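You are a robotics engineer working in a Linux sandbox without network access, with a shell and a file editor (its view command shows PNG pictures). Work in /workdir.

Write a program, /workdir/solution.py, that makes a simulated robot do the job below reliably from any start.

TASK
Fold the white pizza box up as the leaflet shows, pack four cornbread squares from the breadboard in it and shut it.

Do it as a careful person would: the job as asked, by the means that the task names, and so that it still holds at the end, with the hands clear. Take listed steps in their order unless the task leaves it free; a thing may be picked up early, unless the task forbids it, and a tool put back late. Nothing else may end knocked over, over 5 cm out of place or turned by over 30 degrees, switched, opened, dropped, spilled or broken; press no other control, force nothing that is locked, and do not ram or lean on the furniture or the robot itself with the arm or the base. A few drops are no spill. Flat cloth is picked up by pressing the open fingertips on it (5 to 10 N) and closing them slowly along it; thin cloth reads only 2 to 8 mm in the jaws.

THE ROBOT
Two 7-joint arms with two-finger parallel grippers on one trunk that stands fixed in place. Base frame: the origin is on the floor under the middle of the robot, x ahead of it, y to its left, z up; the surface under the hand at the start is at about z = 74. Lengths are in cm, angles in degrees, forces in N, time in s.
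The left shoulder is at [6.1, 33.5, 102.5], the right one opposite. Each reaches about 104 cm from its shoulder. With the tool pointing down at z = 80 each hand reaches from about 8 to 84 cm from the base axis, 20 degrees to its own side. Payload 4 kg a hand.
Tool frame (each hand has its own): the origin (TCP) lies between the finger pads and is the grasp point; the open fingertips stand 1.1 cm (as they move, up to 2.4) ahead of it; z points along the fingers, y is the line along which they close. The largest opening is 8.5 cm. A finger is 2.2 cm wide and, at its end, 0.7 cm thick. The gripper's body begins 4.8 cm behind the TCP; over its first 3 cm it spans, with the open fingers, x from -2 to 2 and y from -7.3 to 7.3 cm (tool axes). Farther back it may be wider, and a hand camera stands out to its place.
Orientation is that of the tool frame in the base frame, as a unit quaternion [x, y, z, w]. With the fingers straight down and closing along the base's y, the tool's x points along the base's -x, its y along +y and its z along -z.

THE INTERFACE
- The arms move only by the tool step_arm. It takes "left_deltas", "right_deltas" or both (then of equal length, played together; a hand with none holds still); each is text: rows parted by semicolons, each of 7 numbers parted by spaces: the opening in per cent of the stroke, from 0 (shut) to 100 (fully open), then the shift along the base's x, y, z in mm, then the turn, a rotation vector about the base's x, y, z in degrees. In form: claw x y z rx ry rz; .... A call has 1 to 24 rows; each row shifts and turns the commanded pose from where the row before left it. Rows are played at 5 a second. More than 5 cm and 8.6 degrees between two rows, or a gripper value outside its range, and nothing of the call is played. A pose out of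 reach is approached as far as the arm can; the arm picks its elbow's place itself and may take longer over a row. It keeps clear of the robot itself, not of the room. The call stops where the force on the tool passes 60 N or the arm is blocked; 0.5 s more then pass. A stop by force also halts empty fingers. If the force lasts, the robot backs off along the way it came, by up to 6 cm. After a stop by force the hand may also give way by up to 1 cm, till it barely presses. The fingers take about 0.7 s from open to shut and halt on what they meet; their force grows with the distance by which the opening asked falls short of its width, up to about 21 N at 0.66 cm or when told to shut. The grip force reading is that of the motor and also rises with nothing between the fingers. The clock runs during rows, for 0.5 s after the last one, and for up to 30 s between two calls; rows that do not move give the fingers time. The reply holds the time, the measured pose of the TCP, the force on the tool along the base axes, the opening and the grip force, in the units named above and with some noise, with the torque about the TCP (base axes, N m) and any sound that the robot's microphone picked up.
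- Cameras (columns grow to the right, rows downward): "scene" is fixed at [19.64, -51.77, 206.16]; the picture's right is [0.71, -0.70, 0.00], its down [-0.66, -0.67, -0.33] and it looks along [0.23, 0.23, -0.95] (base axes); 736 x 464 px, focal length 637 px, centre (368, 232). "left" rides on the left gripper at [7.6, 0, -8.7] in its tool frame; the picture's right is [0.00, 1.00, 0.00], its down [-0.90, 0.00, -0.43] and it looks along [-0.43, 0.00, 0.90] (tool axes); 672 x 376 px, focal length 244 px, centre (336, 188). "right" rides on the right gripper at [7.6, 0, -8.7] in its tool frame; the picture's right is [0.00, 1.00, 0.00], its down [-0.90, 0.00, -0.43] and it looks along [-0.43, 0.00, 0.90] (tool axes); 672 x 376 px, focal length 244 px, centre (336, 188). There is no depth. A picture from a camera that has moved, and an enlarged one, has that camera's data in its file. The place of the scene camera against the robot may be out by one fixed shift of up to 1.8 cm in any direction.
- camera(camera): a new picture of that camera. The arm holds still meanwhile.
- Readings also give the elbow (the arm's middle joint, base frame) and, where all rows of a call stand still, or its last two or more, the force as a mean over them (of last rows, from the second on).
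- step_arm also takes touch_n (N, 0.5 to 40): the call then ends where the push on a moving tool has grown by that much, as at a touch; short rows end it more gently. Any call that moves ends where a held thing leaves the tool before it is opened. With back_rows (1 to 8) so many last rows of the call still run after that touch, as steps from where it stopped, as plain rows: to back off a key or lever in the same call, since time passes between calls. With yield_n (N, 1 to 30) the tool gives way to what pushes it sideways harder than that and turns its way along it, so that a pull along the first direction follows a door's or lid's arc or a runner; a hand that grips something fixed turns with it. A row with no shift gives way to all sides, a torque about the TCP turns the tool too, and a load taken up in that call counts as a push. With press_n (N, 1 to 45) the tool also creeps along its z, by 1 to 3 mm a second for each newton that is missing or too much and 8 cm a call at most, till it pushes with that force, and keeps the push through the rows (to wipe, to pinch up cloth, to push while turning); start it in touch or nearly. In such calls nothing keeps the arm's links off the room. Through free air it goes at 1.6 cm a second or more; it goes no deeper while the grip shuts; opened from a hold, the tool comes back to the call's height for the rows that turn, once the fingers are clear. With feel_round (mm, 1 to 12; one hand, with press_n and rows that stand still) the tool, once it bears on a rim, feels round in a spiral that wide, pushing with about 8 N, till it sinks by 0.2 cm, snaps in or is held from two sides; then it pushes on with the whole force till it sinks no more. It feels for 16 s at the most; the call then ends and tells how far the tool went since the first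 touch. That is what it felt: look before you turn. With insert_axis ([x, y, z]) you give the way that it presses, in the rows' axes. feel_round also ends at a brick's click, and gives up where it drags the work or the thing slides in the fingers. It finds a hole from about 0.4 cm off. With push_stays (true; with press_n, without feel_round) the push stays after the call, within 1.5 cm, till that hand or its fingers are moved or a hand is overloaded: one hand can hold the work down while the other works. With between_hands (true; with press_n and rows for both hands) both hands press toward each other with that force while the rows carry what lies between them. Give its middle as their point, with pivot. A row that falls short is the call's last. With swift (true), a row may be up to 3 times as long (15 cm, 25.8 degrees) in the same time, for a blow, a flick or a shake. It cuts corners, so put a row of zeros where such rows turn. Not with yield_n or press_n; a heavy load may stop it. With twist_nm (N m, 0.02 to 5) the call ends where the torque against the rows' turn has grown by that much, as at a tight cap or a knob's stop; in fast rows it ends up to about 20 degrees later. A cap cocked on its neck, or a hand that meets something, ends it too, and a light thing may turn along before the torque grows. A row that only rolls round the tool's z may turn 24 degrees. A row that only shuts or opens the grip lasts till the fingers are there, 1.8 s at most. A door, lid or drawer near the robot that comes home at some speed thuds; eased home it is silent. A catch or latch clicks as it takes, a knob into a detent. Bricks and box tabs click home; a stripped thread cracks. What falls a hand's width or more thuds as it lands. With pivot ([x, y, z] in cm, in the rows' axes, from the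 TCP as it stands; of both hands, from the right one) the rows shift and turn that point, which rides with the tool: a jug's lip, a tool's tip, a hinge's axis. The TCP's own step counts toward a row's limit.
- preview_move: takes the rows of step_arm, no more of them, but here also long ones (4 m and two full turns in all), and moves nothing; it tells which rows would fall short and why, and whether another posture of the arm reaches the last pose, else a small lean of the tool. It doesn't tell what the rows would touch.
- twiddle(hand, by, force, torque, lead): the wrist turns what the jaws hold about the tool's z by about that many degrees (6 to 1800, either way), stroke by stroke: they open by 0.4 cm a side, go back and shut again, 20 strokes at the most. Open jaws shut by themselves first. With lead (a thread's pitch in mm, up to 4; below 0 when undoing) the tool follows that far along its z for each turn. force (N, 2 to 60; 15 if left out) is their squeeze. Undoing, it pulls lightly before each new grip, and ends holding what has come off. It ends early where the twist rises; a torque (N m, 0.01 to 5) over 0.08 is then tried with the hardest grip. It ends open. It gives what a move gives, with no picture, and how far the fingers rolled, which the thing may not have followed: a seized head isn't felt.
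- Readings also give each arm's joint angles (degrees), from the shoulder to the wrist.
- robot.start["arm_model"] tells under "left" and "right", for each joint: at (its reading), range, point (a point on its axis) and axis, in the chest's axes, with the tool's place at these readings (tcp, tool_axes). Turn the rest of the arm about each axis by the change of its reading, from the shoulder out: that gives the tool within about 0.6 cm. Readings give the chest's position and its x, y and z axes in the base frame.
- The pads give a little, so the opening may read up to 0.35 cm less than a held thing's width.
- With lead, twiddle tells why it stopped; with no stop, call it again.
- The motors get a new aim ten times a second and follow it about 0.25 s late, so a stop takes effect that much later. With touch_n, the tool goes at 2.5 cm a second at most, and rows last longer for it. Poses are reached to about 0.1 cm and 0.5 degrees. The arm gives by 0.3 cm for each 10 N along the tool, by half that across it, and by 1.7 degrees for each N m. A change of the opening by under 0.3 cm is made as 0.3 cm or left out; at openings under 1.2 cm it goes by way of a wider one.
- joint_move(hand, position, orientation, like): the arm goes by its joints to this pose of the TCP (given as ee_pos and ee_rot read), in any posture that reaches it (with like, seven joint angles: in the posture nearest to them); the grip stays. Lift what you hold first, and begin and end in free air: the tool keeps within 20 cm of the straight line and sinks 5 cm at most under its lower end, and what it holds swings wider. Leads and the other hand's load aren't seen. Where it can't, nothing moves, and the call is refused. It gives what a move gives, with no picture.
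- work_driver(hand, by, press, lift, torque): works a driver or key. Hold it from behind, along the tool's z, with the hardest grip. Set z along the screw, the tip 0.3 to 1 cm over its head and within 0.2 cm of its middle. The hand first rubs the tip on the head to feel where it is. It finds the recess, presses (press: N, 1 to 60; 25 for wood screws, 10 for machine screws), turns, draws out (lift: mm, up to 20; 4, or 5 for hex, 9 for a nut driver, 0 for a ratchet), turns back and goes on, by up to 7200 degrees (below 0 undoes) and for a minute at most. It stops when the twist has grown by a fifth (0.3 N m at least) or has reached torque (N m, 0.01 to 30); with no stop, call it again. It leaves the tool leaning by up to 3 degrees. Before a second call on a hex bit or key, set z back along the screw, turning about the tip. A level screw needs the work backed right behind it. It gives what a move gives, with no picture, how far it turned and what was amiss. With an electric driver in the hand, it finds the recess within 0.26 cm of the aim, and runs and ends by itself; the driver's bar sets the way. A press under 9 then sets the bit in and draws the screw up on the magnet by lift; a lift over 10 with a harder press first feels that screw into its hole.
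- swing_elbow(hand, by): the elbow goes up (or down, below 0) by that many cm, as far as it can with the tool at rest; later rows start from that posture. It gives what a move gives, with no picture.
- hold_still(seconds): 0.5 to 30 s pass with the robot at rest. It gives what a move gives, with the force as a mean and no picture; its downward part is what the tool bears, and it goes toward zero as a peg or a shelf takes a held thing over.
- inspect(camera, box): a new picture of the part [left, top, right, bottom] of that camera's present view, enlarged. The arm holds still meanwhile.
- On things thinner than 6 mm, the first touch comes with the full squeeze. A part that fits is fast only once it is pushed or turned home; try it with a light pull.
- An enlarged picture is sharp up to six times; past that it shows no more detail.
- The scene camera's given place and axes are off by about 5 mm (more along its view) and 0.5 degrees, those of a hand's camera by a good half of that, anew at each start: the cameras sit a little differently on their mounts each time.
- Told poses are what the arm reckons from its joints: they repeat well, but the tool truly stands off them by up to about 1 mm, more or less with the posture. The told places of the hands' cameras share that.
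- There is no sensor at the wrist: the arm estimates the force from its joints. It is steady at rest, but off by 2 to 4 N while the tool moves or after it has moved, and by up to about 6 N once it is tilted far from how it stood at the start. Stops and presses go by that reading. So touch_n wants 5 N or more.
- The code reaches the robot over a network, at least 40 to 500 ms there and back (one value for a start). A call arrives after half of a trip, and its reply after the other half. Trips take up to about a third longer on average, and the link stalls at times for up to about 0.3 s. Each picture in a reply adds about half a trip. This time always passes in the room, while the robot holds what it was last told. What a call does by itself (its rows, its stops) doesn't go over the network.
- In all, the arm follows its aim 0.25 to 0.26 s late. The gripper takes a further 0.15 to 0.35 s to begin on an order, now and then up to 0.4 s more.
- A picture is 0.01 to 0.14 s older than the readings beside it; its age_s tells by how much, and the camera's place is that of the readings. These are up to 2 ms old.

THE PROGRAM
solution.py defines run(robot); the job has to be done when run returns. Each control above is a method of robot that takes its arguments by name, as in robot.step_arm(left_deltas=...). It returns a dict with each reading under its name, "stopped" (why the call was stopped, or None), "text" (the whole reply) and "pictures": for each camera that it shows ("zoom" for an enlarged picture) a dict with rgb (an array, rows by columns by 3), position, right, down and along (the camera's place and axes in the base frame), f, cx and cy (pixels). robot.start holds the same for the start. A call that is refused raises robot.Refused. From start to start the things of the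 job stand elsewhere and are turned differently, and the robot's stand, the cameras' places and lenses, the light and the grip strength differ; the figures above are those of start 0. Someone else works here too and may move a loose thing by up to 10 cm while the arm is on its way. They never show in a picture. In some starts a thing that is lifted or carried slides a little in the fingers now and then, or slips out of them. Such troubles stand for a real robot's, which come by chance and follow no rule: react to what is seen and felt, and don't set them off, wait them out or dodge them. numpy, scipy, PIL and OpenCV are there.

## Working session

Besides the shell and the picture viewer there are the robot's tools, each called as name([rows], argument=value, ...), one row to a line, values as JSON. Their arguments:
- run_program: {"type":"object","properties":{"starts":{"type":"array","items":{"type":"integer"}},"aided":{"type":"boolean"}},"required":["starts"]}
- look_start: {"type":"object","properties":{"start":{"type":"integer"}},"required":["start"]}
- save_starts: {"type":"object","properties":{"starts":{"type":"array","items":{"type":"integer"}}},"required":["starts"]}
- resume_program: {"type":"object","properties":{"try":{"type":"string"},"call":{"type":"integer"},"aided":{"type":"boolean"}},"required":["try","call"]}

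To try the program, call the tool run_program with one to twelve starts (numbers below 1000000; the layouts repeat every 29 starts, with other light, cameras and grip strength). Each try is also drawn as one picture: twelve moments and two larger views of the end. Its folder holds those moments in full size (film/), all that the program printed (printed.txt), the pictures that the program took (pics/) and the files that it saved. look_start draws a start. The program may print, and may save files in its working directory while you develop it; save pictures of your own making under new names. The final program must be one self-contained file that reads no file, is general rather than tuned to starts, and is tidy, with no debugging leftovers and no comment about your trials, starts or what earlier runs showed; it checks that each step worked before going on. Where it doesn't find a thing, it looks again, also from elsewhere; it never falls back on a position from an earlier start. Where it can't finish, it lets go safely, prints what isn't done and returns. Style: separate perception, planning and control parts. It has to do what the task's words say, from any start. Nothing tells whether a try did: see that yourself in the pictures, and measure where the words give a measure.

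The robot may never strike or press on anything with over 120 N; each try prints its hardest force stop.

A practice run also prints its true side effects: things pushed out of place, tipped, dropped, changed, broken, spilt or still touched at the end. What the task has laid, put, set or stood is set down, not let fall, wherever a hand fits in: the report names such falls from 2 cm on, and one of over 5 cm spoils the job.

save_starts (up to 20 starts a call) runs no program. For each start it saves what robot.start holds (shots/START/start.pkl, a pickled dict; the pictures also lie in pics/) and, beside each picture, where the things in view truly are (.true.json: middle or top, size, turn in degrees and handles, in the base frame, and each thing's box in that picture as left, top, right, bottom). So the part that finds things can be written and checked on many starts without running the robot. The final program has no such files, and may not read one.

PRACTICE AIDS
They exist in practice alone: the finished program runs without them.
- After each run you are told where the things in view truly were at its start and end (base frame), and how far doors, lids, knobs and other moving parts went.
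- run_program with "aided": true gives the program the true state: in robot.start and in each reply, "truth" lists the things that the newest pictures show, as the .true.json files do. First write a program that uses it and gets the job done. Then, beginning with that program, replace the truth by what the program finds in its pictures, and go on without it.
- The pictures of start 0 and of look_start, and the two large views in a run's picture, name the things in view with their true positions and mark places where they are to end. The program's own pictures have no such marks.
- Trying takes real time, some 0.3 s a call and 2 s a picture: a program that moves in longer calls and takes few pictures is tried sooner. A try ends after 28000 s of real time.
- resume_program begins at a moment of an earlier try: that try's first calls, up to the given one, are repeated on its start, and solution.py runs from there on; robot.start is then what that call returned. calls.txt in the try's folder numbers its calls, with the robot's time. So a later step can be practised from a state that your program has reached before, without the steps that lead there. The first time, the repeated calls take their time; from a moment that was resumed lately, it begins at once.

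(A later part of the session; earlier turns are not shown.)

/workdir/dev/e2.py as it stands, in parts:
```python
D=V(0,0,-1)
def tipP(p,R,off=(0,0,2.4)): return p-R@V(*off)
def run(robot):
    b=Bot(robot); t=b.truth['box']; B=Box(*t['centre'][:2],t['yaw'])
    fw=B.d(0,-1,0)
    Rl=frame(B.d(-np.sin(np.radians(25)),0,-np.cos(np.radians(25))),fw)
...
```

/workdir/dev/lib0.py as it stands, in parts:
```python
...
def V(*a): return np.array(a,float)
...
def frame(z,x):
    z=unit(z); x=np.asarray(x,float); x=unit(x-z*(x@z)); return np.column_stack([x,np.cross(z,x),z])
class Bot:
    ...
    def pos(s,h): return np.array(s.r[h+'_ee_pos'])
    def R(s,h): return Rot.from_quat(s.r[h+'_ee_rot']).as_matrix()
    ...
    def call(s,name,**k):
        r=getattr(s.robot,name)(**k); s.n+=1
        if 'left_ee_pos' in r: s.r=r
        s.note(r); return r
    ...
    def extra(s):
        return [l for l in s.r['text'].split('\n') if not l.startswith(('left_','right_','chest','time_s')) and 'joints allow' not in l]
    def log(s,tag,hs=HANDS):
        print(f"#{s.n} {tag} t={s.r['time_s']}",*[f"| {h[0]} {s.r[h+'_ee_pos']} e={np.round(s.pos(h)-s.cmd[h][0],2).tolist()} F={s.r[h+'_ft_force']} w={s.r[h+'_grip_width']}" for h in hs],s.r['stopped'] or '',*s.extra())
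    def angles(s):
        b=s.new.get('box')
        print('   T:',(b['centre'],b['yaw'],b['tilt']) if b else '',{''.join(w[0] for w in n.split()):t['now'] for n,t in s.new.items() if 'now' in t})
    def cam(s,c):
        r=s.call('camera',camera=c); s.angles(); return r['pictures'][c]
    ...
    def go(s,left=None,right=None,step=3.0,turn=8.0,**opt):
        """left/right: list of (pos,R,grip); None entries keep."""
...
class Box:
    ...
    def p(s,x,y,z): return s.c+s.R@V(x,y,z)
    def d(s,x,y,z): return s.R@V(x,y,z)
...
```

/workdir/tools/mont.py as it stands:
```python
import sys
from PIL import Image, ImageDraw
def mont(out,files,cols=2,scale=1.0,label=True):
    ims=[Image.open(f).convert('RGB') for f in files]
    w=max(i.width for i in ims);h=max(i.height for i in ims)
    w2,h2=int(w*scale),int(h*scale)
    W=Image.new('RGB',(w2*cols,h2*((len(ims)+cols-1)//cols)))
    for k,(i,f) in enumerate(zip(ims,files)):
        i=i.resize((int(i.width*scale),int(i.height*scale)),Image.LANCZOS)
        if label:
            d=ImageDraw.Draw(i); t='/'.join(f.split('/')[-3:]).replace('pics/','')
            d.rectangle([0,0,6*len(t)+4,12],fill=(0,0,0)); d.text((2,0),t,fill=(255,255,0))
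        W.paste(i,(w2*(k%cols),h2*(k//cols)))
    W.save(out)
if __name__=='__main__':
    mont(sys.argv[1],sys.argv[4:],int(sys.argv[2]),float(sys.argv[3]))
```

run_program(starts=[3], aided=true)

```text
start 3: the program ran to its end; ended at 36 s after 27 calls; force stops 0; side effects: pizza is still touched; picture: runs/006_start3/film.png
truly, at the start (base frame, cm): white pizza box middle [61.1, -10.9, 74.2], turned 79.0 degrees; cornbread square middle [78.0, 23.6, 76.5], turned -100.0 degrees; white pizza box inside top [61.0, -10.8, 74.3], turned 79.0 degrees; cornbread square middle [76.2, 15.8, 76.5], turned -105.0 degrees; cornbread square middle [85.2, 13.8, 76.5], turned -99.0 degrees; cornbread square middle [87.0, 21.7, 76.5], turned -103.0 degrees; white pizza box left back ear middle [47.6, -19.5, 74.2], turned to -0.0 degrees (shut 90.0, open 0.0); white pizza box left side middle [58.9, -21.8, 74.2], turned to -0.0 degrees (shut 90.0, open 0.0); white pizza box back wall middle [49.7, -8.6, 74.2], turned to -0.1 degrees (shut 90.0, open 0.0); white pizza box left lid wing middle [36.5, -16.2, 74.1], turned to 0.0 degrees (shut 90.0, open 0.0); white pizza box lid middle [38.9, -6.4, 74.1], turned to 0.1 degrees (shut 90.0, open 0.0); white pizza box right back ear middle [52.0, 2.3, 74.2], turned to -0.0 degrees (shut 90.0, open 0.0); white pizza box left front ear middle [70.4, -24.1, 74.2], turned to -0.0 degrees (shut 90.0, open 0.0); white pizza box right side middle [63.3, 0.0, 74.2], turned to -0.0 degrees (shut 90.0, open 0.0); white pizza box front wall middle [72.5, -13.2, 74.2], turned to -0.0 degrees (shut 90.0, open 0.0); napkin middle [65.7, 37.2, 75.8], its own corners [[69.8, 39.4, 74.1], [75.3, 33.4, 74.1], [67.2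, 28.4, 74.1], [54.6, 46.0, 74.1]], 29% lying open
truly, at the end (base frame, cm): white pizza box middle [61.2, -11.0, 74.1], turned 79.0 degrees; cornbread square middle [78.0, 23.6, 76.5], turned -100.0 degrees; white pizza box inside top [61.1, -11.0, 74.3], turned 79.0 degrees; cornbread square middle [76.2, 15.8, 76.5], turned -105.0 degrees; cornbread square middle [85.2, 13.8, 76.5], turned -99.0 degrees; cornbread square middle [87.0, 21.7, 76.5], turned -103.0 degrees; white pizza box left side middle [59.0, -21.9, 74.2], turned to 0.9 degrees (shut 90.0, open 0.0); white pizza box right side middle [63.4, -0.1, 74.2], turned to 0.0 degrees (shut 90.0, open 0.0); white pizza box left back ear middle [47.7, -19.6, 74.2], turned to 0.0 degrees (shut 90.0, open 0.0); white pizza box left front ear middle [70.5, -24.3, 74.2], turned to 0.0 degrees (shut 90.0, open 0.0); white pizza box right back ear middle [52.1, 2.1, 74.2], turned to 0.0 degrees (shut 90.0, open 0.0); white pizza box right front ear middle [75.0, -2.5, 74.2], turned to 0.0 degrees (shut 90.0, open 0.0); white pizza box front wall middle [72.6, -13.4, 74.2], turned to 0.0 degrees (shut 90.0, open 0.0); white pizza box back wall middle [49.8, -8.7, 74.1], turned to 0.0 degrees (shut 90.0, open 0.0); white pizza box wall top middle [75.4, -13.9, 74.2], turned to -0.0 degrees (shut 90.0, open 0.0); white pizza box inner wall middle [78.0, -14.5, 74.2], turned to -0.0 degrees (shut 90.0, open 0.0)
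truly, parts that move: white pizza box left back ear turns from 90 (shut) to 0 (open) degrees: -0 at the start, -0 to -0 on the way, 0 at the end; white pizza box left side turns from 90 (shut) to 0 (open) degrees: -0 at the start, -0 to 0.9 on the way, 0.9 at the end; white pizza box back wall turns from 90 (shut) to 0 (open) degrees: -0.1 at the start, -0.1 to 0 on the way, 0 at the end; white pizza box left lid wing turns from 90 (shut) to 0 (open) degrees: 0 at the start, 0 to 0 on the way, 0 at the end; white pizza box lid turns from 90 (shut) to 0 (open) degrees: 0.1 at the start, 0.1 to 0.1 on the way, 0.1 at the end; white pizza box right back ear turns from 90 (shut) to 0 (open) degrees: -0 at the start, -0 to -0 on the way, 0 at the end; white pizza box left front ear turns from 90 (shut) to 0 (open) degrees: -0 at the start, -0 to -0 on the way, 0 at the end; white pizza box right side turns from 90 (shut) to 0 (open) degrees: -0 at the start, -0 to -0 on the way, 0 at the end
as much as was asked; the commanded pose now lies on the row's line, as far along as the tool got
#13 press t=22.8 | l [62.39, -5.17, 76.52] e=[0.0, 0.0, 0.0] F=[-1.9, 2.0, 10.7] w=0.0 | r [58.15, -26.2, 76.41] e=[0.01, -0.08, -0.09] F=[0.0, -1.1, 0.6] w=0.0 
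#14 x-14.6 t=24.2 | l [62.4, -5.18, 76.52] e=[0.01, -0.01, 0.0] F=[-1.9, 1.8, 10.5] w=0.0 | r [58.33, -25.32, 76.42] e=[0.02, -0.09, -0.08] F=[0.2, 0.0, -0.2] w=0.0 
#15 x-14.4 t=25.5 | l [62.4, -5.19, 76.52] e=[0.01, -0.02, 0.0] F=[-1.7, 1.7, 10.5] w=0.0 | r [58.32, -25.12, 76.41] e=[-0.03, -0.08, -0.09] F=[-0.1, 0.7, -0.3] w=0.0 
#16 x-14.3 t=26.9 | l [62.41, -5.19, 76.52] e=[0.02, -0.02, 0.0] F=[0.1, 1.9, 9.7] w=0.0 | r [58.34, -25.01, 76.43] e=[-0.03, -0.07, -0.07] F=[-0.5, 0.5, 0.2] w=0.0 
#17 x-14.2 t=28.3 | l [62.41, -5.2, 76.52] e=[0.02, -0.03, 0.0] F=[0.2, 1.9, 9.8] w=0.0 | r [58.35, -24.9, 76.45] e=[-0.04, -0.06, -0.05] F=[-0.2, 0.2, 0.0] w=0.0 
#18 x-14.1 t=29.6 | l [62.41, -5.2, 76.52] e=[0.02, -0.03, 0.0] F=[0.0, 1.6, 9.6] w=0.0 | r [58.37, -24.87, 76.4] e=[-0.04, -0.13, -0.1] F=[-0.2, -1.7, 1.1] w=0.0 
   T: ([61.2, -11.0, 74.1], 78.0, 0) {'ls': -0.0, 'rs': 0.0, 'lbe': 0.0, 'lfe': 0.0, 'rbe': 0.0, 'rfe': 0.0, 'bw': 0.0, 'fw': 0.0, 'wt': -0.0, 'iw': -0.0}
#20 a5 t=31.0 | l [62.41, -5.2, 76.52] e=[0.02, -0.03, 0.0] F=[-0.1, 1.8, 9.8] w=0.0 | r [58.33, -24.71, 76.86] e=[-0.08, 0.01, -0.05] F=[1.7, 0.4, 0.1] w=0.0 
   T: ([61.2, -11.0, 74.1], 78.0, 0) {'ls': 0.9, 'rs': 0.0, 'lbe': 0.0, 'lfe': 0.0, 'rbe': 0.0, 'rfe': 0.0, 'fw': 0.0, 'bw': 0.0, 'wt': -0.0, 'iw': -0.0}
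#22 a10 t=32.3 | l [62.41, -5.2, 76.52] e=[0.02, -0.03, 0.0] F=[0.1, 1.6, 9.7] w=0.0 | r [58.41, -24.76, 77.32] e=[-0.01, -0.09, -0.0] F=[1.4, 1.1, 0.2] w=0.0 
   T: ([61.2, -11.0, 74.1], 78.0, 0) {'ls': 0.9, 'rs': 0.0, 'lbe': 0.0, 'lfe': 0.0, 'rbe': 0.0, 'rfe': 0.0, 'fw': 0.0, 'bw': 0.0, 'wt': -0.0, 'iw': -0.0}
#24 a20 t=34.0 | l [62.41, -5.21, 76.52] e=[0.02, -0.04, 0.0] F=[0.1, 1.6, 9.6] w=0.0 | r [58.43, -24.53, 78.06] e=[-0.03, -0.07, -0.06] F=[1.4, 1.5, 1.1] w=0.0 
   T: ([61.2, -11.0, 74.1], 79.0, 0) {'ls': 0.9, 'rs': 0.0, 'lbe': 0.0, 'lfe': 0.0, 'rbe': 0.0, 'rfe': 0.0, 'fw': 0.0, 'bw': 0.0, 'wt': -0.0, 'iw': -0.0}
#26 a30 t=35.7 | l [62.41, -5.21, 76.52] e=[0.02, -0.04, 0.0] F=[0.0, 1.7, 9.8] w=0.0 | r [58.55, -24.16, 78.88] e=[0.02, -0.04, 0.0] F=[1.3, 0.3, 0.6] w=0.0 
   T: ([61.2, -11.0, 74.1], 79.0, 0) {'ls': 0.9, 'rs': 0.0, 'lbe': 0.0, 'lfe': 0.0, 'rbe': 0.0, 'rfe': 0.0, 'fw': 0.0, 'bw': 0.0, 'wt': -0.0, 'iw': -0.0}
```

```bash
cd /workdir && head -13 runs/006_start3/printed.txt | cut -c1-420; P=runs/006_start3; ls $P/pics | grep png | tr '\n' ' '; python3 tools/mont.py work/a.png 2 1 $(ls $P/pics/*right.png | sed -n '2,3p')
```

```text
#3 above t=7.8 | l [62.28, -4.97, 77.75] e=[0.03, 0.03, 0.07] F=[-0.1, -1.3, -0.5] w=0.0 | r [58.19, -26.23, 77.37] e=[0.05, -0.11, -0.03] F=[0.5, 0.4, 0.6] w=0.0 
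#4 rest t=8.8 | l [62.29, -4.98, 77.63] e=[0.04, 0.02, -0.05] F=[-0.6, -1.6, -0.4] w=0.0 | r [58.17, -26.23, 77.35] e=[0.03, -0.11, -0.05] F=[0.1, 0.3, 0.6] w=0.0 
#5 z0.3 t=10.2 | r [58.15, -26.2, 76.63] e=[0.01, -0.08, -0.07] F=[0.6, -0.2, 0.4] w=0.0 
#6 z0.2 t=11.5 | r [58.13, -26.21, 76.52] e=[-0.01, -0.09, -0.08] F=[0.6, -0.5, 0.5] w=0.0 
#7 z0.1 t=12.9 | r [58.15, -26.21, 76.45] e=[0.01, -0.09, -0.05] F=[0.3, -0.7, 0.7] w=0.0 
#8 z0.0 t=14.3 | r [58.17, -26.21, 76.4] e=[0.03, -0.09, 0.0] F=[0.5, -1.0, 1.8] w=0.0 
#9 z-0.1 t=15.6 | r [58.17, -26.21, 76.4] e=[0.03, -0.09, 0.1] F=[0.0, -1.1, 3.3] w=0.0 
#10 z-0.2 t=17.0 | r [58.17, -26.21, 76.4] e=[0.03, -0.09, 0.2] F=[-0.6, -1.2, 5.2] w=0.0 
#11 z t=18.1 | r [58.16, -26.21, 76.4] e=[0.02, -0.09, -0.1] F=[0.3, -1.1, 1.0] w=0.0 
#12 touch t=20.6 | l [62.32, -4.99, 76.61] e=[0.0, 0.0, 0.0] F=[0.5, -1.1, 2.8] w=0.0 stopped in row 8 (left hand): the force on the tool changed by as much as was asked; the commanded pose now lies on the row's line, as far along as the tool got stopped in row 8 (left hand): the force on the tool changed by as much as was asked; the commanded pose now lies on the row's line, as far along as the tool got
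#13 press t=22.8 | l [62.39, -5.17, 76.52] e=[0.0, 0.0, 0.0] F=[-1.9, 2.0, 10.7] w=0.0 | r [58.15, -26.2, 76.41] e=[0.01, -0.08, -0.09] F=[0.0, -1.1, 0.6] w=0.0 
#14 x-14.6 t=24.2 | l [62.4, -5.18, 76.52] e=[0.01, -0.01, 0.0] F=[-1.9, 1.8, 10.5] w=0.0 | r [58.33, -25.32, 76.42] e=[0.02, -0.09, -0.08] F=[0.2, 0.0, -0.2] w=0.0 
#15 x-14.4 t=25.5 | l [62.4, -5.19, 76.52] e=[0.01, -0.02, 0.0] F=[-1.7, 1.7, 10.5] w=0.0 | r [58.32, -25.12, 76.41] e=[-0.03, -0.08, -0.09] F=[-0.1, 0.7, -0.3] w=0.0 
000_left.png 000_right.png 000_scene.png 024_right.png 026_right.png 028_right.png 031_right.png 033_right.png 
```

View /workdir/work/a.png

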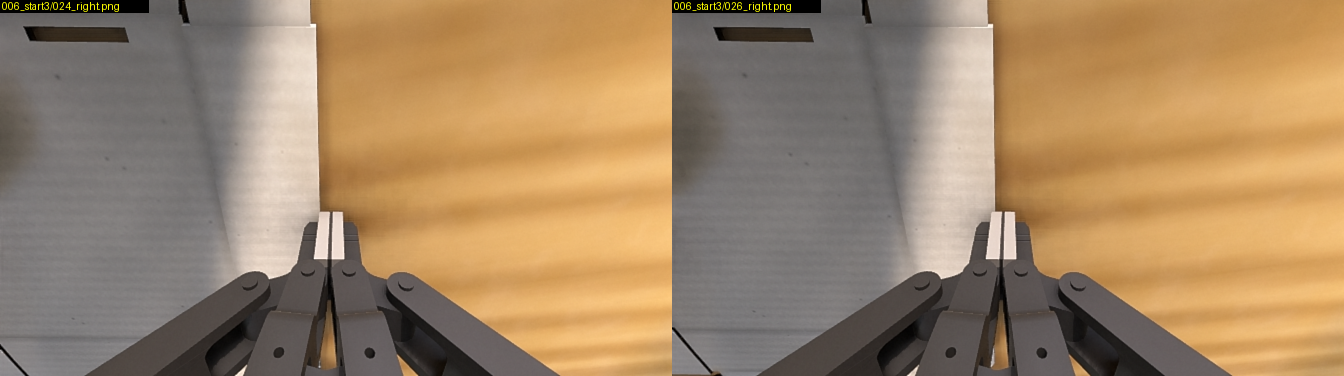

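```bash
cd /workdir && python3 - <<'EOF'
s=open('dev/lib0.py').read()
s=s.replace("""s.r['stopped'] or '',*s.extra())""","""(s.r['stopped'] or '')[:70],*[e[:200] for e in s.extra() if not e.startswith('stopped')])""")
s=s.replace("""        print('   T:',(b['centre'],b['yaw'],b['tilt']) if b else '',{''.join(w[0] for w in n.split()):t['now'] for n,t in s.new.items() if 'now' in t})""",
"""        print('   T:',(b['centre'],b['yaw'],b['tilt']) if b else '',' '.join(''.join(w[0] for w in n.split())+'=%.1f'%t['now'] for n,t in sorted(s.new.items()) if 'now' in t and abs(t['now'])>0.25))""")
s+='''
D=V(0,0,-1)
def tipP(p,R,off=(0,0,2.4)): return p-R@V(*off)
def cs(a): return np.cos(np.radians(a)),np.sin(np.radians(a))
'''
open('dev/lib0.py','w').write(s)
EOF
cat > dev/e3.py <<'EOF'
def run(robot):
    b=Bot(robot); B=Box(61.2,-11.05,78.5)
    fw=B.d(0,-1,0); Rr=frame(D,fw)
    for x in (-14.0,-13.9,-13.8):
        b.go(right=[(tipP(B.p(x,0,0.05),Rr),Rr,0)]*3); b.log(f'x{x}')
    for a in (5,10,20,30,45):
        r=4.55; c,s=cs(a)
        b.go(right=[(tipP(B.p(-8.65-r*c-0.6,0,0.05+r*s),Rr),Rr,0)],step=0.2); b.log(f'a{a}'); b.cam('right')
EOF
./mk dev/lib0.py dev/e3.py
```

```text
(no output)
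```

resume_program(try="006_start3", call=18, aided=true)

```text
start 3: the program ran to its end; ended at 40 s after 13 calls; force stops 0; side effects: pizza is still touched; pizza left side is still touched; picture: runs/007_start3/film.png
truly, at the start (base frame, cm): white pizza box middle [61.1, -10.9, 74.2], turned 79.0 degrees; cornbread square middle [78.0, 23.6, 76.5], turned -100.0 degrees; white pizza box inside top [61.0, -10.8, 74.3], turned 79.0 degrees; cornbread square middle [76.2, 15.8, 76.5], turned -105.0 degrees; cornbread square middle [85.2, 13.8, 76.5], turned -99.0 degrees; cornbread square middle [87.0, 21.7, 76.5], turned -103.0 degrees; white pizza box left back ear middle [47.6, -19.5, 74.2], turned to -0.0 degrees (shut 90.0, open 0.0); white pizza box left side middle [58.9, -21.8, 74.2], turned to -0.0 degrees (shut 90.0, open 0.0); white pizza box back wall middle [49.7, -8.6, 74.2], turned to -0.1 degrees (shut 90.0, open 0.0); white pizza box left lid wing middle [36.5, -16.2, 74.1], turned to 0.0 degrees (shut 90.0, open 0.0); white pizza box lid middle [38.9, -6.4, 74.1], turned to 0.1 degrees (shut 90.0, open 0.0); white pizza box right back ear middle [52.0, 2.3, 74.2], turned to -0.0 degrees (shut 90.0, open 0.0); white pizza box left front ear middle [70.4, -24.1, 74.2], turned to -0.0 degrees (shut 90.0, open 0.0); white pizza box right side middle [63.3, 0.0, 74.2], turned to -0.0 degrees (shut 90.0, open 0.0); white pizza box front wall middle [72.5, -13.2, 74.2], turned to -0.0 degrees (shut 90.0, open 0.0); napkin middle [65.7, 37.2, 75.8], its own corners [[69.8, 39.4, 74.1], [75.3, 33.4, 74.1], [67.2, 28.4, 74.1], [54.6, 46.0, 74.1]], 29% lying open
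truly, at the end (base frame, cm): white pizza box middle [61.4, -10.5, 75.0], turned 78.0 degrees; cornbread square middle [78.0, 23.6, 76.5], turned -100.0 degrees; white pizza box inside top [61.3, -10.5, 75.1], turned 78.0 degrees; cornbread square middle [76.2, 15.8, 76.5], turned -105.0 degrees; cornbread square middle [85.2, 13.8, 76.5], turned -99.0 degrees; cornbread square middle [87.0, 21.7, 76.5], turned -103.0 degrees; white pizza box left side middle [59.2, -21.2, 76.5], turned to 12.6 degrees (shut 90.0, open 0.0); white pizza box right side middle [63.7, 0.3, 74.1], turned to 5.3 degrees (shut 90.0, open 0.0); white pizza box left back ear middle [47.9, -18.9, 76.5], turned to 0.0 degrees (shut 90.0, open 0.0); white pizza box left front ear middle [70.7, -23.6, 76.5], turned to 0.0 degrees (shut 90.0, open 0.0); white pizza box right back ear middle [52.4, 2.7, 74.2], turned to 0.1 degrees (shut 90.0, open 0.0); white pizza box right front ear middle [75.2, -2.1, 74.2], turned to 0.0 degrees (shut 90.0, open 0.0); white pizza box front wall middle [72.8, -12.9, 75.0], turned to 0.8 degrees (shut 90.0, open 0.0); white pizza box back wall middle [50.1, -8.1, 75.0], turned to 1.7 degrees (shut 90.0, open 0.0); white pizza box wall top middle [75.6, -13.4, 75.0], turned to -0.0 degrees (shut 90.0, open 0.0); white pizza box inner wall middle [78.2, -14.0, 75.1], turned to -0.0 degrees (shut 90.0, open 0.0)
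truly, parts that move: white pizza box left back ear turns from 90 (shut) to 0 (open) degrees: -0 at the start, -0 to -0 on the way, 0 at the end; white pizza box left side turns from 90 (shut) to 0 (open) degrees: -0 at the start, -0 to 12.6 on the way, 12.6 at the end; white pizza box back wall turns from 90 (shut) to 0 (open) degrees: -0.1 at the start, -0.1 to 1.7 on the way, 1.7 at the end; white pizza box left lid wing turns from 90 (shut) to 0 (open) degrees: 0 at the start, 0 to 0 on the way, 0 at the end; white pizza box lid turns from 90 (shut) to 0 (open) degrees: 0.1 at the start, 0.1 to 0.1 on the way, 0.1 at the end; white pizza box right back ear turns from 90 (shut) to 0 (open) degrees: -0 at the start, -0 to 0.1 on the way, 0.1 at the end; white pizza box left front ear turns from 90 (shut) to 0 (open) degrees: -0 at the start, -0 to -0 on the way, 0 at the end; white pizza box right side turns from 90 (shut) to 0 (open) degrees: -0 at the start, -0 to 5.3 on the way, 5.3 at the end
#1 x-14.0 t=30.8 | l [62.41, -5.18, 76.52] e=[0.0, 0.0, 0.0] F=[0.1, 1.8, 9.6] w=0.0 | r [58.37, -24.85, 76.4] e=[-0.04, -0.08, -0.05] F=[-1.8, -2.4, 1.8] w=0.0 
#2 x-13.9 t=31.9 | l [62.41, -5.18, 76.52] e=[0.0, 0.0, 0.0] F=[0.0, 1.8, 9.6] w=0.0 | r [58.37, -24.84, 76.4] e=[-0.06, -0.17, -0.05] F=[-1.1, -3.7, 1.1] w=0.0 
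#3 x-13.8 t=33.1 | l [62.41, -5.18, 76.52] e=[0.0, 0.0, 0.0] F=[0.1, 1.9, 9.8] w=0.0 | r [58.38, -24.83, 76.4] e=[-0.07, -0.26, -0.05] F=[-1.4, -4.9, 1.4] w=0.0 
#4 a5 t=34.1 | l [62.41, -5.18, 76.52] e=[0.0, 0.0, 0.0] F=[0.0, 1.7, 9.6] w=0.0 | r [58.4, -24.81, 76.74] e=[-0.05, -0.25, -0.11] F=[0.6, -4.7, -0.4] w=0.0 
   T: ([61.2, -11.0, 74.1], 78.0, 0) ls=4.0
#6 a10 t=35.2 | l [62.41, -5.18, 76.53] e=[0.0, 0.0, 0.01] F=[0.1, 1.8, 9.8] w=0.0 | r [58.41, -24.77, 76.98] e=[-0.05, -0.26, -0.26] F=[-0.4, -5.4, -1.0] w=0.0 
   T: ([61.2, -11.0, 74.2], 78.0, 0) ls=6.1
#8 a20 t=36.6 | l [62.42, -5.16, 76.61] e=[0.01, 0.02, 0.09] F=[-0.2, 2.2, 10.7] w=0.0 | r [58.43, -24.69, 77.8] e=[-0.07, -0.39, -0.21] F=[-0.3, -5.6, -1.2] w=0.0 
   T: ([61.2, -11.0, 74.4], 78.0, 2) bw=0.6 ls=8.2 rs=1.8
#10 a30 t=38.1 | l [62.46, -5.05, 76.7] e=[0.05, 0.13, 0.18] F=[0.0, 2.4, 10.1] w=0.0 | r [58.52, -24.47, 78.55] e=[-0.05, -0.49, -0.18] F=[-0.4, -8.2, -0.8] w=0.0 
   T: ([61.3, -10.9, 74.7], 79.0, 3) bw=1.1 fw=0.5 ls=10.2 rs=3.3
#12 a45 t=40.0 | l [62.65, -4.75, 76.87] e=[0.24, 0.43, 0.35] F=[0.5, 4.7, 8.7] w=0.0 | r [58.62, -23.92, 79.51] e=[-0.09, -0.65, -0.16] F=[-0.9, -10.1, -0.7] w=0.0 
   T: ([61.4, -10.5, 74.9], 78.0, 5) bw=1.7 fw=0.8 ls=12.6 rs=5.3
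```

```bash
cd /workdir && cat > dev/e4.py <<'EOF'
def run(robot):
    b=Bot(robot); B=Box(61.1,-10.9,78.6)
    c,s=cs(30)
    Rl=frame(B.d(-s,0,-c),B.d(1,0,0))
    def RR(a): c,s=cs(a); return frame(B.d(s,0,-c),B.d(-1,0,0))
    E=(-1.1,0,2.4)
    def P(x,z,a=0): return (tipP(B.p(-x,0,z),RR(a),E),RR(a),0)
    def Hd(z): return (tipP(B.p(1.5,0,z),Rl,(1.1,0,2.4)),Rl,0)
    b.go(left=[(V(48,25,100),frame(D,[0,1,0]),0)],right=[(V(48,-25,100),frame(D,[0,1,0]),0)]) if 0 else None
    b.go(left=[(V(48,25,100),frame(D,[0,-1,0]),0),(V(50,20,98),frame(D,[1,0,0]),0),Hd(10),Hd(1.2)],right=[(V(48,-25,100),frame(D,[0,1,0]),0),(V(50,-25,98),frame(D,[1,0,0]),0),P(14.6,10),P(14.6,1)])
    b.go(left=[Hd(-0.5)]*2,right=[P(14.6,0.05)]*2,step=0.4); b.log('press')
    b.go(right=[P(13.2,0.05)]*3,step=0.4); b.log('edge')
    def W(th):
        c,s=cs(th)
        if th<=60:
            L=4.95-0.4*max(0,1-th/60)
            return P(8.65+L*c+0.16*s,0.16+4.95*s-0.16*c+0.05-0.5*th/60,th/3)
        r=4.4 if th<75 else 4.0
        return P(8.65+r*c+0.16*s,0.16+r*s-0.16*c,min(25,th/3))
    def sweep(a0,a1):
        b.go(right=[W(t) for t in np.arange(a0,a1+1,5)]); b.log(f'a{a1}'); b.cam('right')
    sweep(5,20); sweep(25,45); sweep(50,70); sweep(75,90)
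    for top,back in ((90,45),(120,60),(140,70),(160,80)):
        if top>90: sweep(prev,top)
        b.go(right=[W(t) for t in np.arange(top,back-1,-5)]); b.log(f'back{back}',['right']); b.cam('right'); prev=back
    b.call('hold_still',seconds=20); b.cam('right')
EOF
./mk dev/lib0.py dev/e4.py
```

```text
(no output)
```

run_program(starts=[3], aided=true)

```text
start 3: the program ran to its end; ended at 66 s after 28 calls; force stops 0; side effects: pizza is still touched; picture: runs/008_start3/film.png
truly, at the start (base frame, cm): white pizza box middle [61.1, -10.9, 74.2], turned 79.0 degrees; cornbread square middle [78.0, 23.6, 76.5], turned -100.0 degrees; white pizza box inside top [61.0, -10.8, 74.3], turned 79.0 degrees; cornbread square middle [76.2, 15.8, 76.5], turned -105.0 degrees; cornbread square middle [85.2, 13.8, 76.5], turned -99.0 degrees; cornbread square middle [87.0, 21.7, 76.5], turned -103.0 degrees; white pizza box left back ear middle [47.6, -19.5, 74.2], turned to -0.0 degrees (shut 90.0, open 0.0); white pizza box left side middle [58.9, -21.8, 74.2], turned to -0.0 degrees (shut 90.0, open 0.0); white pizza box back wall middle [49.7, -8.6, 74.2], turned to -0.1 degrees (shut 90.0, open 0.0); white pizza box left lid wing middle [36.5, -16.2, 74.1], turned to 0.0 degrees (shut 90.0, open 0.0); white pizza box lid middle [38.9, -6.4, 74.1], turned to 0.1 degrees (shut 90.0, open 0.0); white pizza box right back ear middle [52.0, 2.3, 74.2], turned to -0.0 degrees (shut 90.0, open 0.0); white pizza box left front ear middle [70.4, -24.1, 74.2], turned to -0.0 degrees (shut 90.0, open 0.0); white pizza box right side middle [63.3, 0.0, 74.2], turned to -0.0 degrees (shut 90.0, open 0.0); white pizza box front wall middle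 [72.5, -13.2, 74.2], turned to -0.0 degrees (shut 90.0, open 0.0); napkin middle [65.7, 37.2, 75.8], its own corners [[69.8, 39.4, 74.1], [75.3, 33.4, 74.1], [67.2, 28.4, 74.1], [54.6, 46.0, 74.1]], 29% lying open
truly, at the end (base frame, cm): white pizza box middle [61.2, -10.9, 74.1], turned 79.0 degrees; cornbread square middle [78.0, 23.6, 76.5], turned -100.0 degrees; white pizza box inside top [61.1, -10.9, 74.3], turned 79.0 degrees; cornbread square middle [76.2, 15.8, 76.5], turned -105.0 degrees; cornbread square middle [85.2, 13.8, 76.5], turned -99.0 degrees; cornbread square middle [87.0, 21.7, 76.5], turned -103.0 degrees; white pizza box left side middle [59.0, -21.8, 74.2], turned to 0.5 degrees (shut 90.0, open 0.0); white pizza box right side middle [63.4, 0.0, 74.2], turned to 0.0 degrees (shut 90.0, open 0.0); white pizza box front wall middle [72.6, -13.2, 74.2], turned to 0.0 degrees (shut 90.0, open 0.0); white pizza box back wall middle [49.8, -8.6, 74.1], turned to 0.0 degrees (shut 90.0, open 0.0); white pizza box left back ear middle [47.7, -19.5, 74.2], turned to 0.0 degrees (shut 90.0, open 0.0); white pizza box left front ear middle [70.5, -24.1, 74.2], turned to 0.0 degrees (shut 90.0, open 0.0); white pizza box wall top middle [75.4, -13.8, 74.2], turned to -0.0 degrees (shut 90.0, open 0.0); white pizza box right back ear middle [52.1, 2.2, 74.2], turned to 0.0 degrees (shut 90.0, open 0.0); white pizza box right front ear middle [74.9, -2.4, 74.2], turned to 0.0 degrees (shut 90.0, open 0.0); white pizza box inner wall middle [78.0, -14.3, 74.2], turned to -0.0 degrees (shut 90.0, open 0.0)
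truly, parts that move: white pizza box left back ear turns from 90 (shut) to 0 (open) degrees: -0 at the start, -0 to -0 on the way, 0 at the end; white pizza box left side turns from 90 (shut) to 0 (open) degrees: -0 at the start, -0 to 0.5 on the way, 0.5 at the end; white pizza box back wall turns from 90 (shut) to 0 (open) degrees: -0.1 at the start, -0.1 to 0 on the way, 0 at the end; white pizza box left lid wing turns from 90 (shut) to 0 (open) degrees: 0 at the start, 0 to 0 on the way, 0 at the end; white pizza box lid turns from 90 (shut) to 0 (open) degrees: 0.1 at the start, 0.1 to 0.1 on the way, 0.1 at the end; white pizza box right back ear turns from 90 (shut) to 0 (open) degrees: -0 at the start, -0 to -0 on the way, 0 at the end; white pizza box left front ear turns from 90 (shut) to 0 (open) degrees: -0 at the start, -0 to -0 on the way, 0 at the end; white pizza box right side turns from 90 (shut) to 0 (open) degrees: -0 at the start, -0 to -0 on the way, 0 at the end
#3 press t=10.9 | l [61.55, -9.28, 76.88] e=[0.1, -0.09, 0.75] F=[-2.7, 0.3, 9.9] w=0.0 | r [58.11, -26.32, 76.45] e=[0.11, -0.03, 0.0] F=[0.3, 0.7, 0.4] w=0.0 
#4 edge t=12.7 | l [61.55, -9.28, 76.88] e=[0.1, -0.09, 0.75] F=[-2.6, 0.6, 9.7] w=0.0 | r [58.33, -25.24, 76.49] e=[0.06, -0.32, 0.04] F=[0.0, -2.3, 1.4] w=0.0 
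#5 a20 t=14.1 | l [61.56, -9.28, 76.88] e=[0.11, -0.09, 0.75] F=[-2.6, 0.8, 10.0] w=0.0 | r [58.41, -25.15, 77.88] e=[0.17, -0.06, 0.04] F=[0.8, 0.3, 0.3] w=0.0 
   T: ([61.2, -10.9, 74.1], 79.0, 0) ls=0.5
#7 a45 t=15.7 | l [61.56, -9.28, 76.88] e=[0.11, -0.09, 0.75] F=[-2.5, 0.6, 10.1] w=0.0 | r [58.45, -24.58, 79.32] e=[0.09, -0.08, 0.06] F=[-1.1, 0.8, -0.2] w=0.0 
   T: ([61.2, -10.9, 74.1], 79.0, 0) ls=0.5
#9 a70 t=17.4 | l [61.56, -9.28, 76.88] e=[0.11, -0.09, 0.75] F=[-2.5, 0.7, 10.1] w=0.0 | r [58.82, -23.0, 80.02] e=[0.14, -0.08, 0.01] F=[-0.1, 0.2, 2.0] w=0.0 
   T: ([61.2, -10.9, 74.1], 79.0, 0) ls=0.5
#11 a90 t=18.9 | l [61.56, -9.28, 76.88] e=[0.11, -0.09, 0.75] F=[-2.5, 0.4, 10.0] w=0.0 | r [59.09, -21.64, 79.89] e=[0.13, -0.13, 0.02] F=[-0.2, 0.6, 2.6] w=0.0 
   T: ([61.2, -10.9, 74.1], 79.0, 0) ls=0.5
#13 back45 t=21.5 | r [58.47, -24.63, 79.32] e=[0.11, -0.13, 0.06] F=[0.2, 0.4, 1.6] w=0.0 
   T: ([61.2, -10.9, 74.1], 79.0, 0) ls=0.5
#15 a120 t=25.4 | l [61.57, -9.29, 76.88] e=[0.12, -0.1, 0.75] F=[-2.4, 0.4, 10.1] w=0.0 | r [59.44, -19.59, 79.44] e=[0.08, -0.06, 0.03] F=[-0.1, 1.5, 1.5] w=0.0 
   T: ([61.2, -10.9, 74.1], 79.0, 0) ls=0.5
#17 back60 t=28.7 | r [58.67, -23.91, 79.86] e=[0.16, -0.15, 0.06] F=[1.1, 1.4, 1.4] w=0.0 
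   T: ([61.2, -10.9, 74.1], 79.0, 0) ls=0.5
#19 a140 t=32.8 | l [61.58, -9.3, 76.88] e=[0.13, -0.11, 0.75] F=[-2.3, 0.0, 10.0] w=0.0 | r [59.72, -18.56, 78.58] e=[0.14, -0.11, 0.02] F=[-0.1, 1.8, 0.2] w=0.0 
   T: ([61.2, -10.9, 74.1], 79.0, 0) ls=0.5
#21 back70 t=36.5 | r [58.81, -23.06, 80.08] e=[0.13, -0.14, 0.07] F=[0.4, 1.6, 1.1] w=0.0 
   T: ([61.2, -10.9, 74.1], 79.0, 0) ls=0.5
#23 a160 t=40.9 | l [61.58, -9.3, 76.88] e=[0.13, -0.11, 0.75] F=[-2.3, 0.0, 9.8] w=0.0 | r [59.85, -17.81, 77.39] e=[0.13, -0.09, 0.0] F=[-0.2, 0.5, 1.1] w=0.0 
   T: ([61.2, -10.9, 74.1], 79.0, 0) ls=0.5
#25 back80 t=45.0 | r [58.93, -22.32, 79.79] e=[0.11, -0.13, 0.01] F=[0.2, 1.1, 1.1] w=0.0 
   T: ([61.2, -10.9, 74.1], 79.0, 0) ls=0.5
   T: ([61.2, -10.9, 74.1], 79.0, 0) ls=0.5
```

```bash
cd /workdir && cat > dev/e4.py <<'EOF'
def run(robot):
    b=Bot(robot); B=Box(61.2,-10.9,78.6)
    c,s=cs(30)
    Rl=frame(B.d(-s,0,-c),B.d(1,0,0))
    def RR(a): c,s=cs(a); return frame(B.d(s,0,-c),B.d(-1,0,0))
    E=(-1.1,0,2.4)
    def P(x,z,a=0): return (tipP(B.p(-x,0,z),RR(a),E),RR(a),0)
    def Hd(z): return (tipP(B.p(1.5,0,z),Rl,(1.1,0,2.4)),Rl,0)
    b.go(left=[Hd(-1.2)]*2,right=[P(14.6,0.0)]*2,step=0.4); b.log('press')
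    b.go(right=[P(12.7,0.0)]*3,step=0.4); b.log('edge'); print(b.r['right_ee_rot'],Rot.from_matrix(RR(0)).as_quat())
    def W(th):
        c,s=cs(th); a=np.interp(th,[30,90],[0,25])
        if th<=60:
            return P(8.65+4.95*c+0.16*s-np.interp(th,[15,60],[0.9,0.4]),0.16+4.95*s-0.16*c-np.interp(th,[30,60],[0,0.4]),a)
        r=4.4 if th<75 else 4.0
        return P(8.65+r*c+0.16*s,0.16+r*s-0.16*c,a)
    def sweep(a0,a1):
        b.go(right=[W(t) for t in np.arange(a0,a1+1,5)]); b.log(f'a{a1}'); b.cam('right')
    sweep(5,20); sweep(25,45); sweep(50,70); sweep(75,90)
    for top,back in ((90,25),(120,45),(140,60),(160,70)):
        if top>90: sweep(prev,top)
        b.go(right=[W(t) for t in np.arange(top,64,-5)]+[P(10.8+(70-back)/15,2.5,15)]); b.log(f'back{back}',['right']); b.cam('right'); prev=65
    b.call('hold_still',seconds=20); b.cam('right')
EOF
./mk dev/lib0.py dev/e4.py
```

```text
(no output)
```

resume_program(try="008_start3", call=3, aided=true)

```text
start 3: the program ran to its end; ended at 69 s after 26 calls; force stops 0; side effects: pizza is still touched; picture: runs/009_start3/film.png
truly, at the start (base frame, cm): white pizza box middle [61.1, -10.9, 74.2], turned 79.0 degrees; cornbread square middle [78.0, 23.6, 76.5], turned -100.0 degrees; white pizza box inside top [61.0, -10.8, 74.3], turned 79.0 degrees; cornbread square middle [76.2, 15.8, 76.5], turned -105.0 degrees; cornbread square middle [85.2, 13.8, 76.5], turned -99.0 degrees; cornbread square middle [87.0, 21.7, 76.5], turned -103.0 degrees; white pizza box left back ear middle [47.6, -19.5, 74.2], turned to -0.0 degrees (shut 90.0, open 0.0); white pizza box left side middle [58.9, -21.8, 74.2], turned to -0.0 degrees (shut 90.0, open 0.0); white pizza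 box back wall middle [49.7, -8.6, 74.2], turned to -0.1 degrees (shut 90.0, open 0.0); white pizza box left lid wing middle [36.5, -16.2, 74.1], turned to 0.0 degrees (shut 90.0, open 0.0); white pizza box lid middle [38.9, -6.4, 74.1], turned to 0.1 degrees (shut 90.0, open 0.0); white pizza box right back ear middle [52.0, 2.3, 74.2], turned to -0.0 degrees (shut 90.0, open 0.0); white pizza box left front ear middle [70.4, -24.1, 74.2], turned to -0.0 degrees (shut 90.0, open 0.0); white pizza box right side middle [63.3, 0.0, 74.2], turned to -0.0 degrees (shut 90.0, open 0.0); white pizza box front wall middle [72.5, -13.2, 74.2], turned to -0.0 degrees (shut 90.0, open 0.0); napkin middle [65.7, 37.2, 75.8], its own corners [[69.8, 39.4, 74.1], [75.3, 33.4, 74.1], [67.2, 28.4, 74.1], [54.6, 46.0, 74.1]], 29% lying open
truly, at the end (base frame, cm): white pizza box middle [61.4, -11.1, 74.1], turned 79.0 degrees; cornbread square middle [78.0, 23.6, 76.5], turned -100.0 degrees; white pizza box inside top [61.3, -11.1, 74.3], turned 79.0 degrees; cornbread square middle [76.2, 15.8, 76.5], turned -105.0 degrees; cornbread square middle [85.2, 13.8, 76.5], turned -99.0 degrees; cornbread square middle [87.0, 21.7, 76.5], turned -103.0 degrees; white pizza box left side middle [59.3, -22.0, 74.2], turned to 0.2 degrees (shut 90.0, open 0.0); white pizza box right side middle [63.6, -0.2, 74.2], turned to 0.0 degrees (shut 90.0, open 0.0); white pizza box front wall middle [72.8, -13.4, 74.2], turned to 0.0 degrees (shut 90.0, open 0.0); white pizza box back wall middle [50.0, -8.8, 74.2], turned to 0.0 degrees (shut 90.0, open 0.0); white pizza box left back ear middle [47.9, -19.7, 74.2], turned to 0.0 degrees (shut 90.0, open 0.0); white pizza box left front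 ear middle [70.8, -24.3, 74.2], turned to 0.0 degrees (shut 90.0, open 0.0); white pizza box wall top middle [75.6, -13.9, 74.2], turned to -0.0 degrees (shut 90.0, open 0.0); white pizza box right back ear middle [52.3, 2.1, 74.2], turned to 0.0 degrees (shut 90.0, open 0.0); white pizza box right front ear middle [75.1, -2.5, 74.2], turned to 0.0 degrees (shut 90.0, open 0.0); white pizza box inner wall middle [78.3, -14.4, 74.2], turned to -0.0 degrees (shut 90.0, open 0.0)
truly, parts that move: white pizza box left back ear turns from 90 (shut) to 0 (open) degrees: -0 at the start, -0 to -0 on the way, 0 at the end; white pizza box left side turns from 90 (shut) to 0 (open) degrees: -0 at the start, -0 to 0.2 on the way, 0.2 at the end; white pizza box back wall turns from 90 (shut) to 0 (open) degrees: -0.1 at the start, -0.1 to 0 on the way, 0 at the end; white pizza box left lid wing turns from 90 (shut) to 0 (open) degrees: 0 at the start, 0 to 0 on the way, 0 at the end; white pizza box lid turns from 90 (shut) to 0 (open) degrees: 0.1 at the start, 0.1 to 0.1 on the way, 0.1 at the end; white pizza box right back ear turns from 90 (shut) to 0 (open) degrees: -0 at the start, -0 to -0 on the way, 0 at the end; white pizza box left front ear turns from 90 (shut) to 0 (open) degrees: -0 at the start, -0 to -0 on the way, 0 at the end; white pizza box right side turns from 90 (shut) to 0 (open) degrees: -0 at the start, -0 to -0 on the way, 0 at the end
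#1 press t=12.5 | l [61.64, -9.32, 76.85] e=[0.09, -0.13, 1.42] F=[-8.7, 3.8, 28.9] w=0.0 | r [58.07, -26.35, 76.47] e=[-0.03, -0.06, 0.07] F=[-0.3, -0.4, 0.4] w=0.0 
#2 edge t=14.4 | l [61.66, -9.33, 76.85] e=[0.11, -0.14, 1.42] F=[-8.5, 4.0, 29.1] w=0.0 | r [58.27, -25.26, 76.47] e=[-0.2, -0.83, 0.07] F=[-1.9, -9.8, 1.8] w=0.0 
[-0.631, 0.776, -0.001, -0.006] [-0.63338087  0.77384021  0.          0.        ]
#3 a20 t=15.8 | l [61.67, -9.32, 76.85] e=[0.12, -0.13, 1.42] F=[-8.1, 3.5, 28.5] w=0.0 | r [58.45, -24.29, 78.16] e=[-0.06, -0.05, 0.06] F=[0.4, -0.1, -0.3] w=0.0 
   T: ([61.3, -11.0, 74.1], 79.0, 0) 
#5 a45 t=18.2 | l [61.68, -9.34, 76.85] e=[0.13, -0.15, 1.42] F=[-7.9, 3.7, 28.4] w=0.0 | r [58.66, -23.74, 79.55] e=[0.04, -0.05, -0.06] F=[0.2, -0.4, 1.1] w=0.0 
   T: ([61.3, -11.0, 74.1], 79.0, 0) 
#7 a70 t=19.9 | l [61.69, -9.34, 76.85] e=[0.14, -0.15, 1.42] F=[-7.6, 3.4, 28.4] w=0.0 | r [58.84, -22.77, 80.22] e=[0.02, -0.06, -0.0] F=[-0.2, 0.4, 0.7] w=0.0 
   T: ([61.3, -11.0, 74.1], 79.0, 0) 
#9 a90 t=21.4 | l [61.7, -9.35, 76.83] e=[0.15, -0.16, 1.4] F=[-7.7, 3.2, 28.4] w=0.0 | r [59.12, -21.59, 79.92] e=[0.06, -0.08, 0.05] F=[-0.4, 0.4, 2.0] w=0.0 
   T: ([61.3, -11.0, 74.1], 79.0, 0) 
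#11 back25 t=23.7 | r [58.15, -26.1, 78.49] e=[0.01, -0.02, -0.04] F=[-0.1, 1.4, 0.4] w=0.0 
   T: ([61.3, -11.0, 74.1], 79.0, 0) 
#13 a120 t=27.0 | l [61.72, -9.37, 76.83] e=[0.17, -0.18, 1.4] F=[-7.4, 2.9, 28.3] w=0.0 | r [59.49, -19.56, 79.38] e=[0.03, -0.03, -0.03] F=[-1.0, -0.4, 2.7] w=0.0 
   T: ([61.3, -11.0, 74.1], 79.0, 0) 
#15 back45 t=30.4 | r [58.4, -24.84, 78.52] e=[-0.0, -0.07, -0.01] F=[0.8, 0.8, 0.6] w=0.0 
   T: ([61.4, -11.0, 74.1], 79.0, 0) 
#17 a140 t=34.3 | l [61.74, -9.39, 76.83] e=[0.19, -0.2, 1.4] F=[-6.9, 2.4, 28.1] w=0.0 | r [59.76, -18.51, 78.57] e=[0.08, -0.06, 0.01] F=[0.1, 1.3, 2.1] w=0.0 
   T: ([61.4, -11.0, 74.1], 79.0, 0) 
#19 back60 t=38.4 | r [58.62, -23.82, 78.51] e=[0.02, -0.03, -0.02] F=[0.2, 0.9, 0.0] w=0.0 
   T: ([61.4, -11.0, 74.1], 79.0, 0) 
#21 a160 t=43.0 | l [61.76, -9.41, 76.83] e=[0.21, -0.22, 1.4] F=[-6.4, 2.0, 27.9] w=0.0 | r [59.87, -17.76, 77.36] e=[0.05, -0.04, -0.03] F=[0.3, 0.6, 0.8] w=0.0 
   T: ([61.4, -11.0, 74.1], 79.0, 0) 
#23 back70 t=47.9 | r [58.79, -23.23, 78.54] e=[0.06, -0.09, 0.01] F=[0.3, 1.5, 1.0] w=0.0 
   T: ([61.4, -11.1, 74.1], 79.0, 0) 
   T: ([61.4, -11.1, 74.1], 79.0, 0)
```

```bash
cd /workdir && python3 - <<'EOF'
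s=open('dev/e4.py').read()
s=s.replace("return frame(B.d(s,0,-c),B.d(-1,0,0))","return frame(B.d(s,0,-c),B.d(0,-1,0))")
s=s.replace("E=(-1.1,0,2.4)","E=(0,0.6*np.sign(RR(0)[:,1]@B.d(1,0,0)),2.4)")
s=s.replace("    b.go(left=[Hd(-1.2)]*2,right=[P(14.6,0.0)]*2","    b.go(right=[(b.pos('right')+V(0,0,1),None,0),P(14.6,1)])\n    b.go(left=[Hd(-0.9)]*2,right=[P(14.6,-0.05)]*2")
s=s.replace("P(12.7,0.0)","P(12.9,-0.05)").replace("[0.9,0.4]","[0.7,0.4]").replace("np.arange(a0,a1+1,5)])","np.arange(a0,a1+1,5)],step=0.3 if a1<30 else 1)")
open('dev/e4.py','w').write(s)
EOF
./mk dev/lib0.py dev/e4.py
```

```text
(no output)
```

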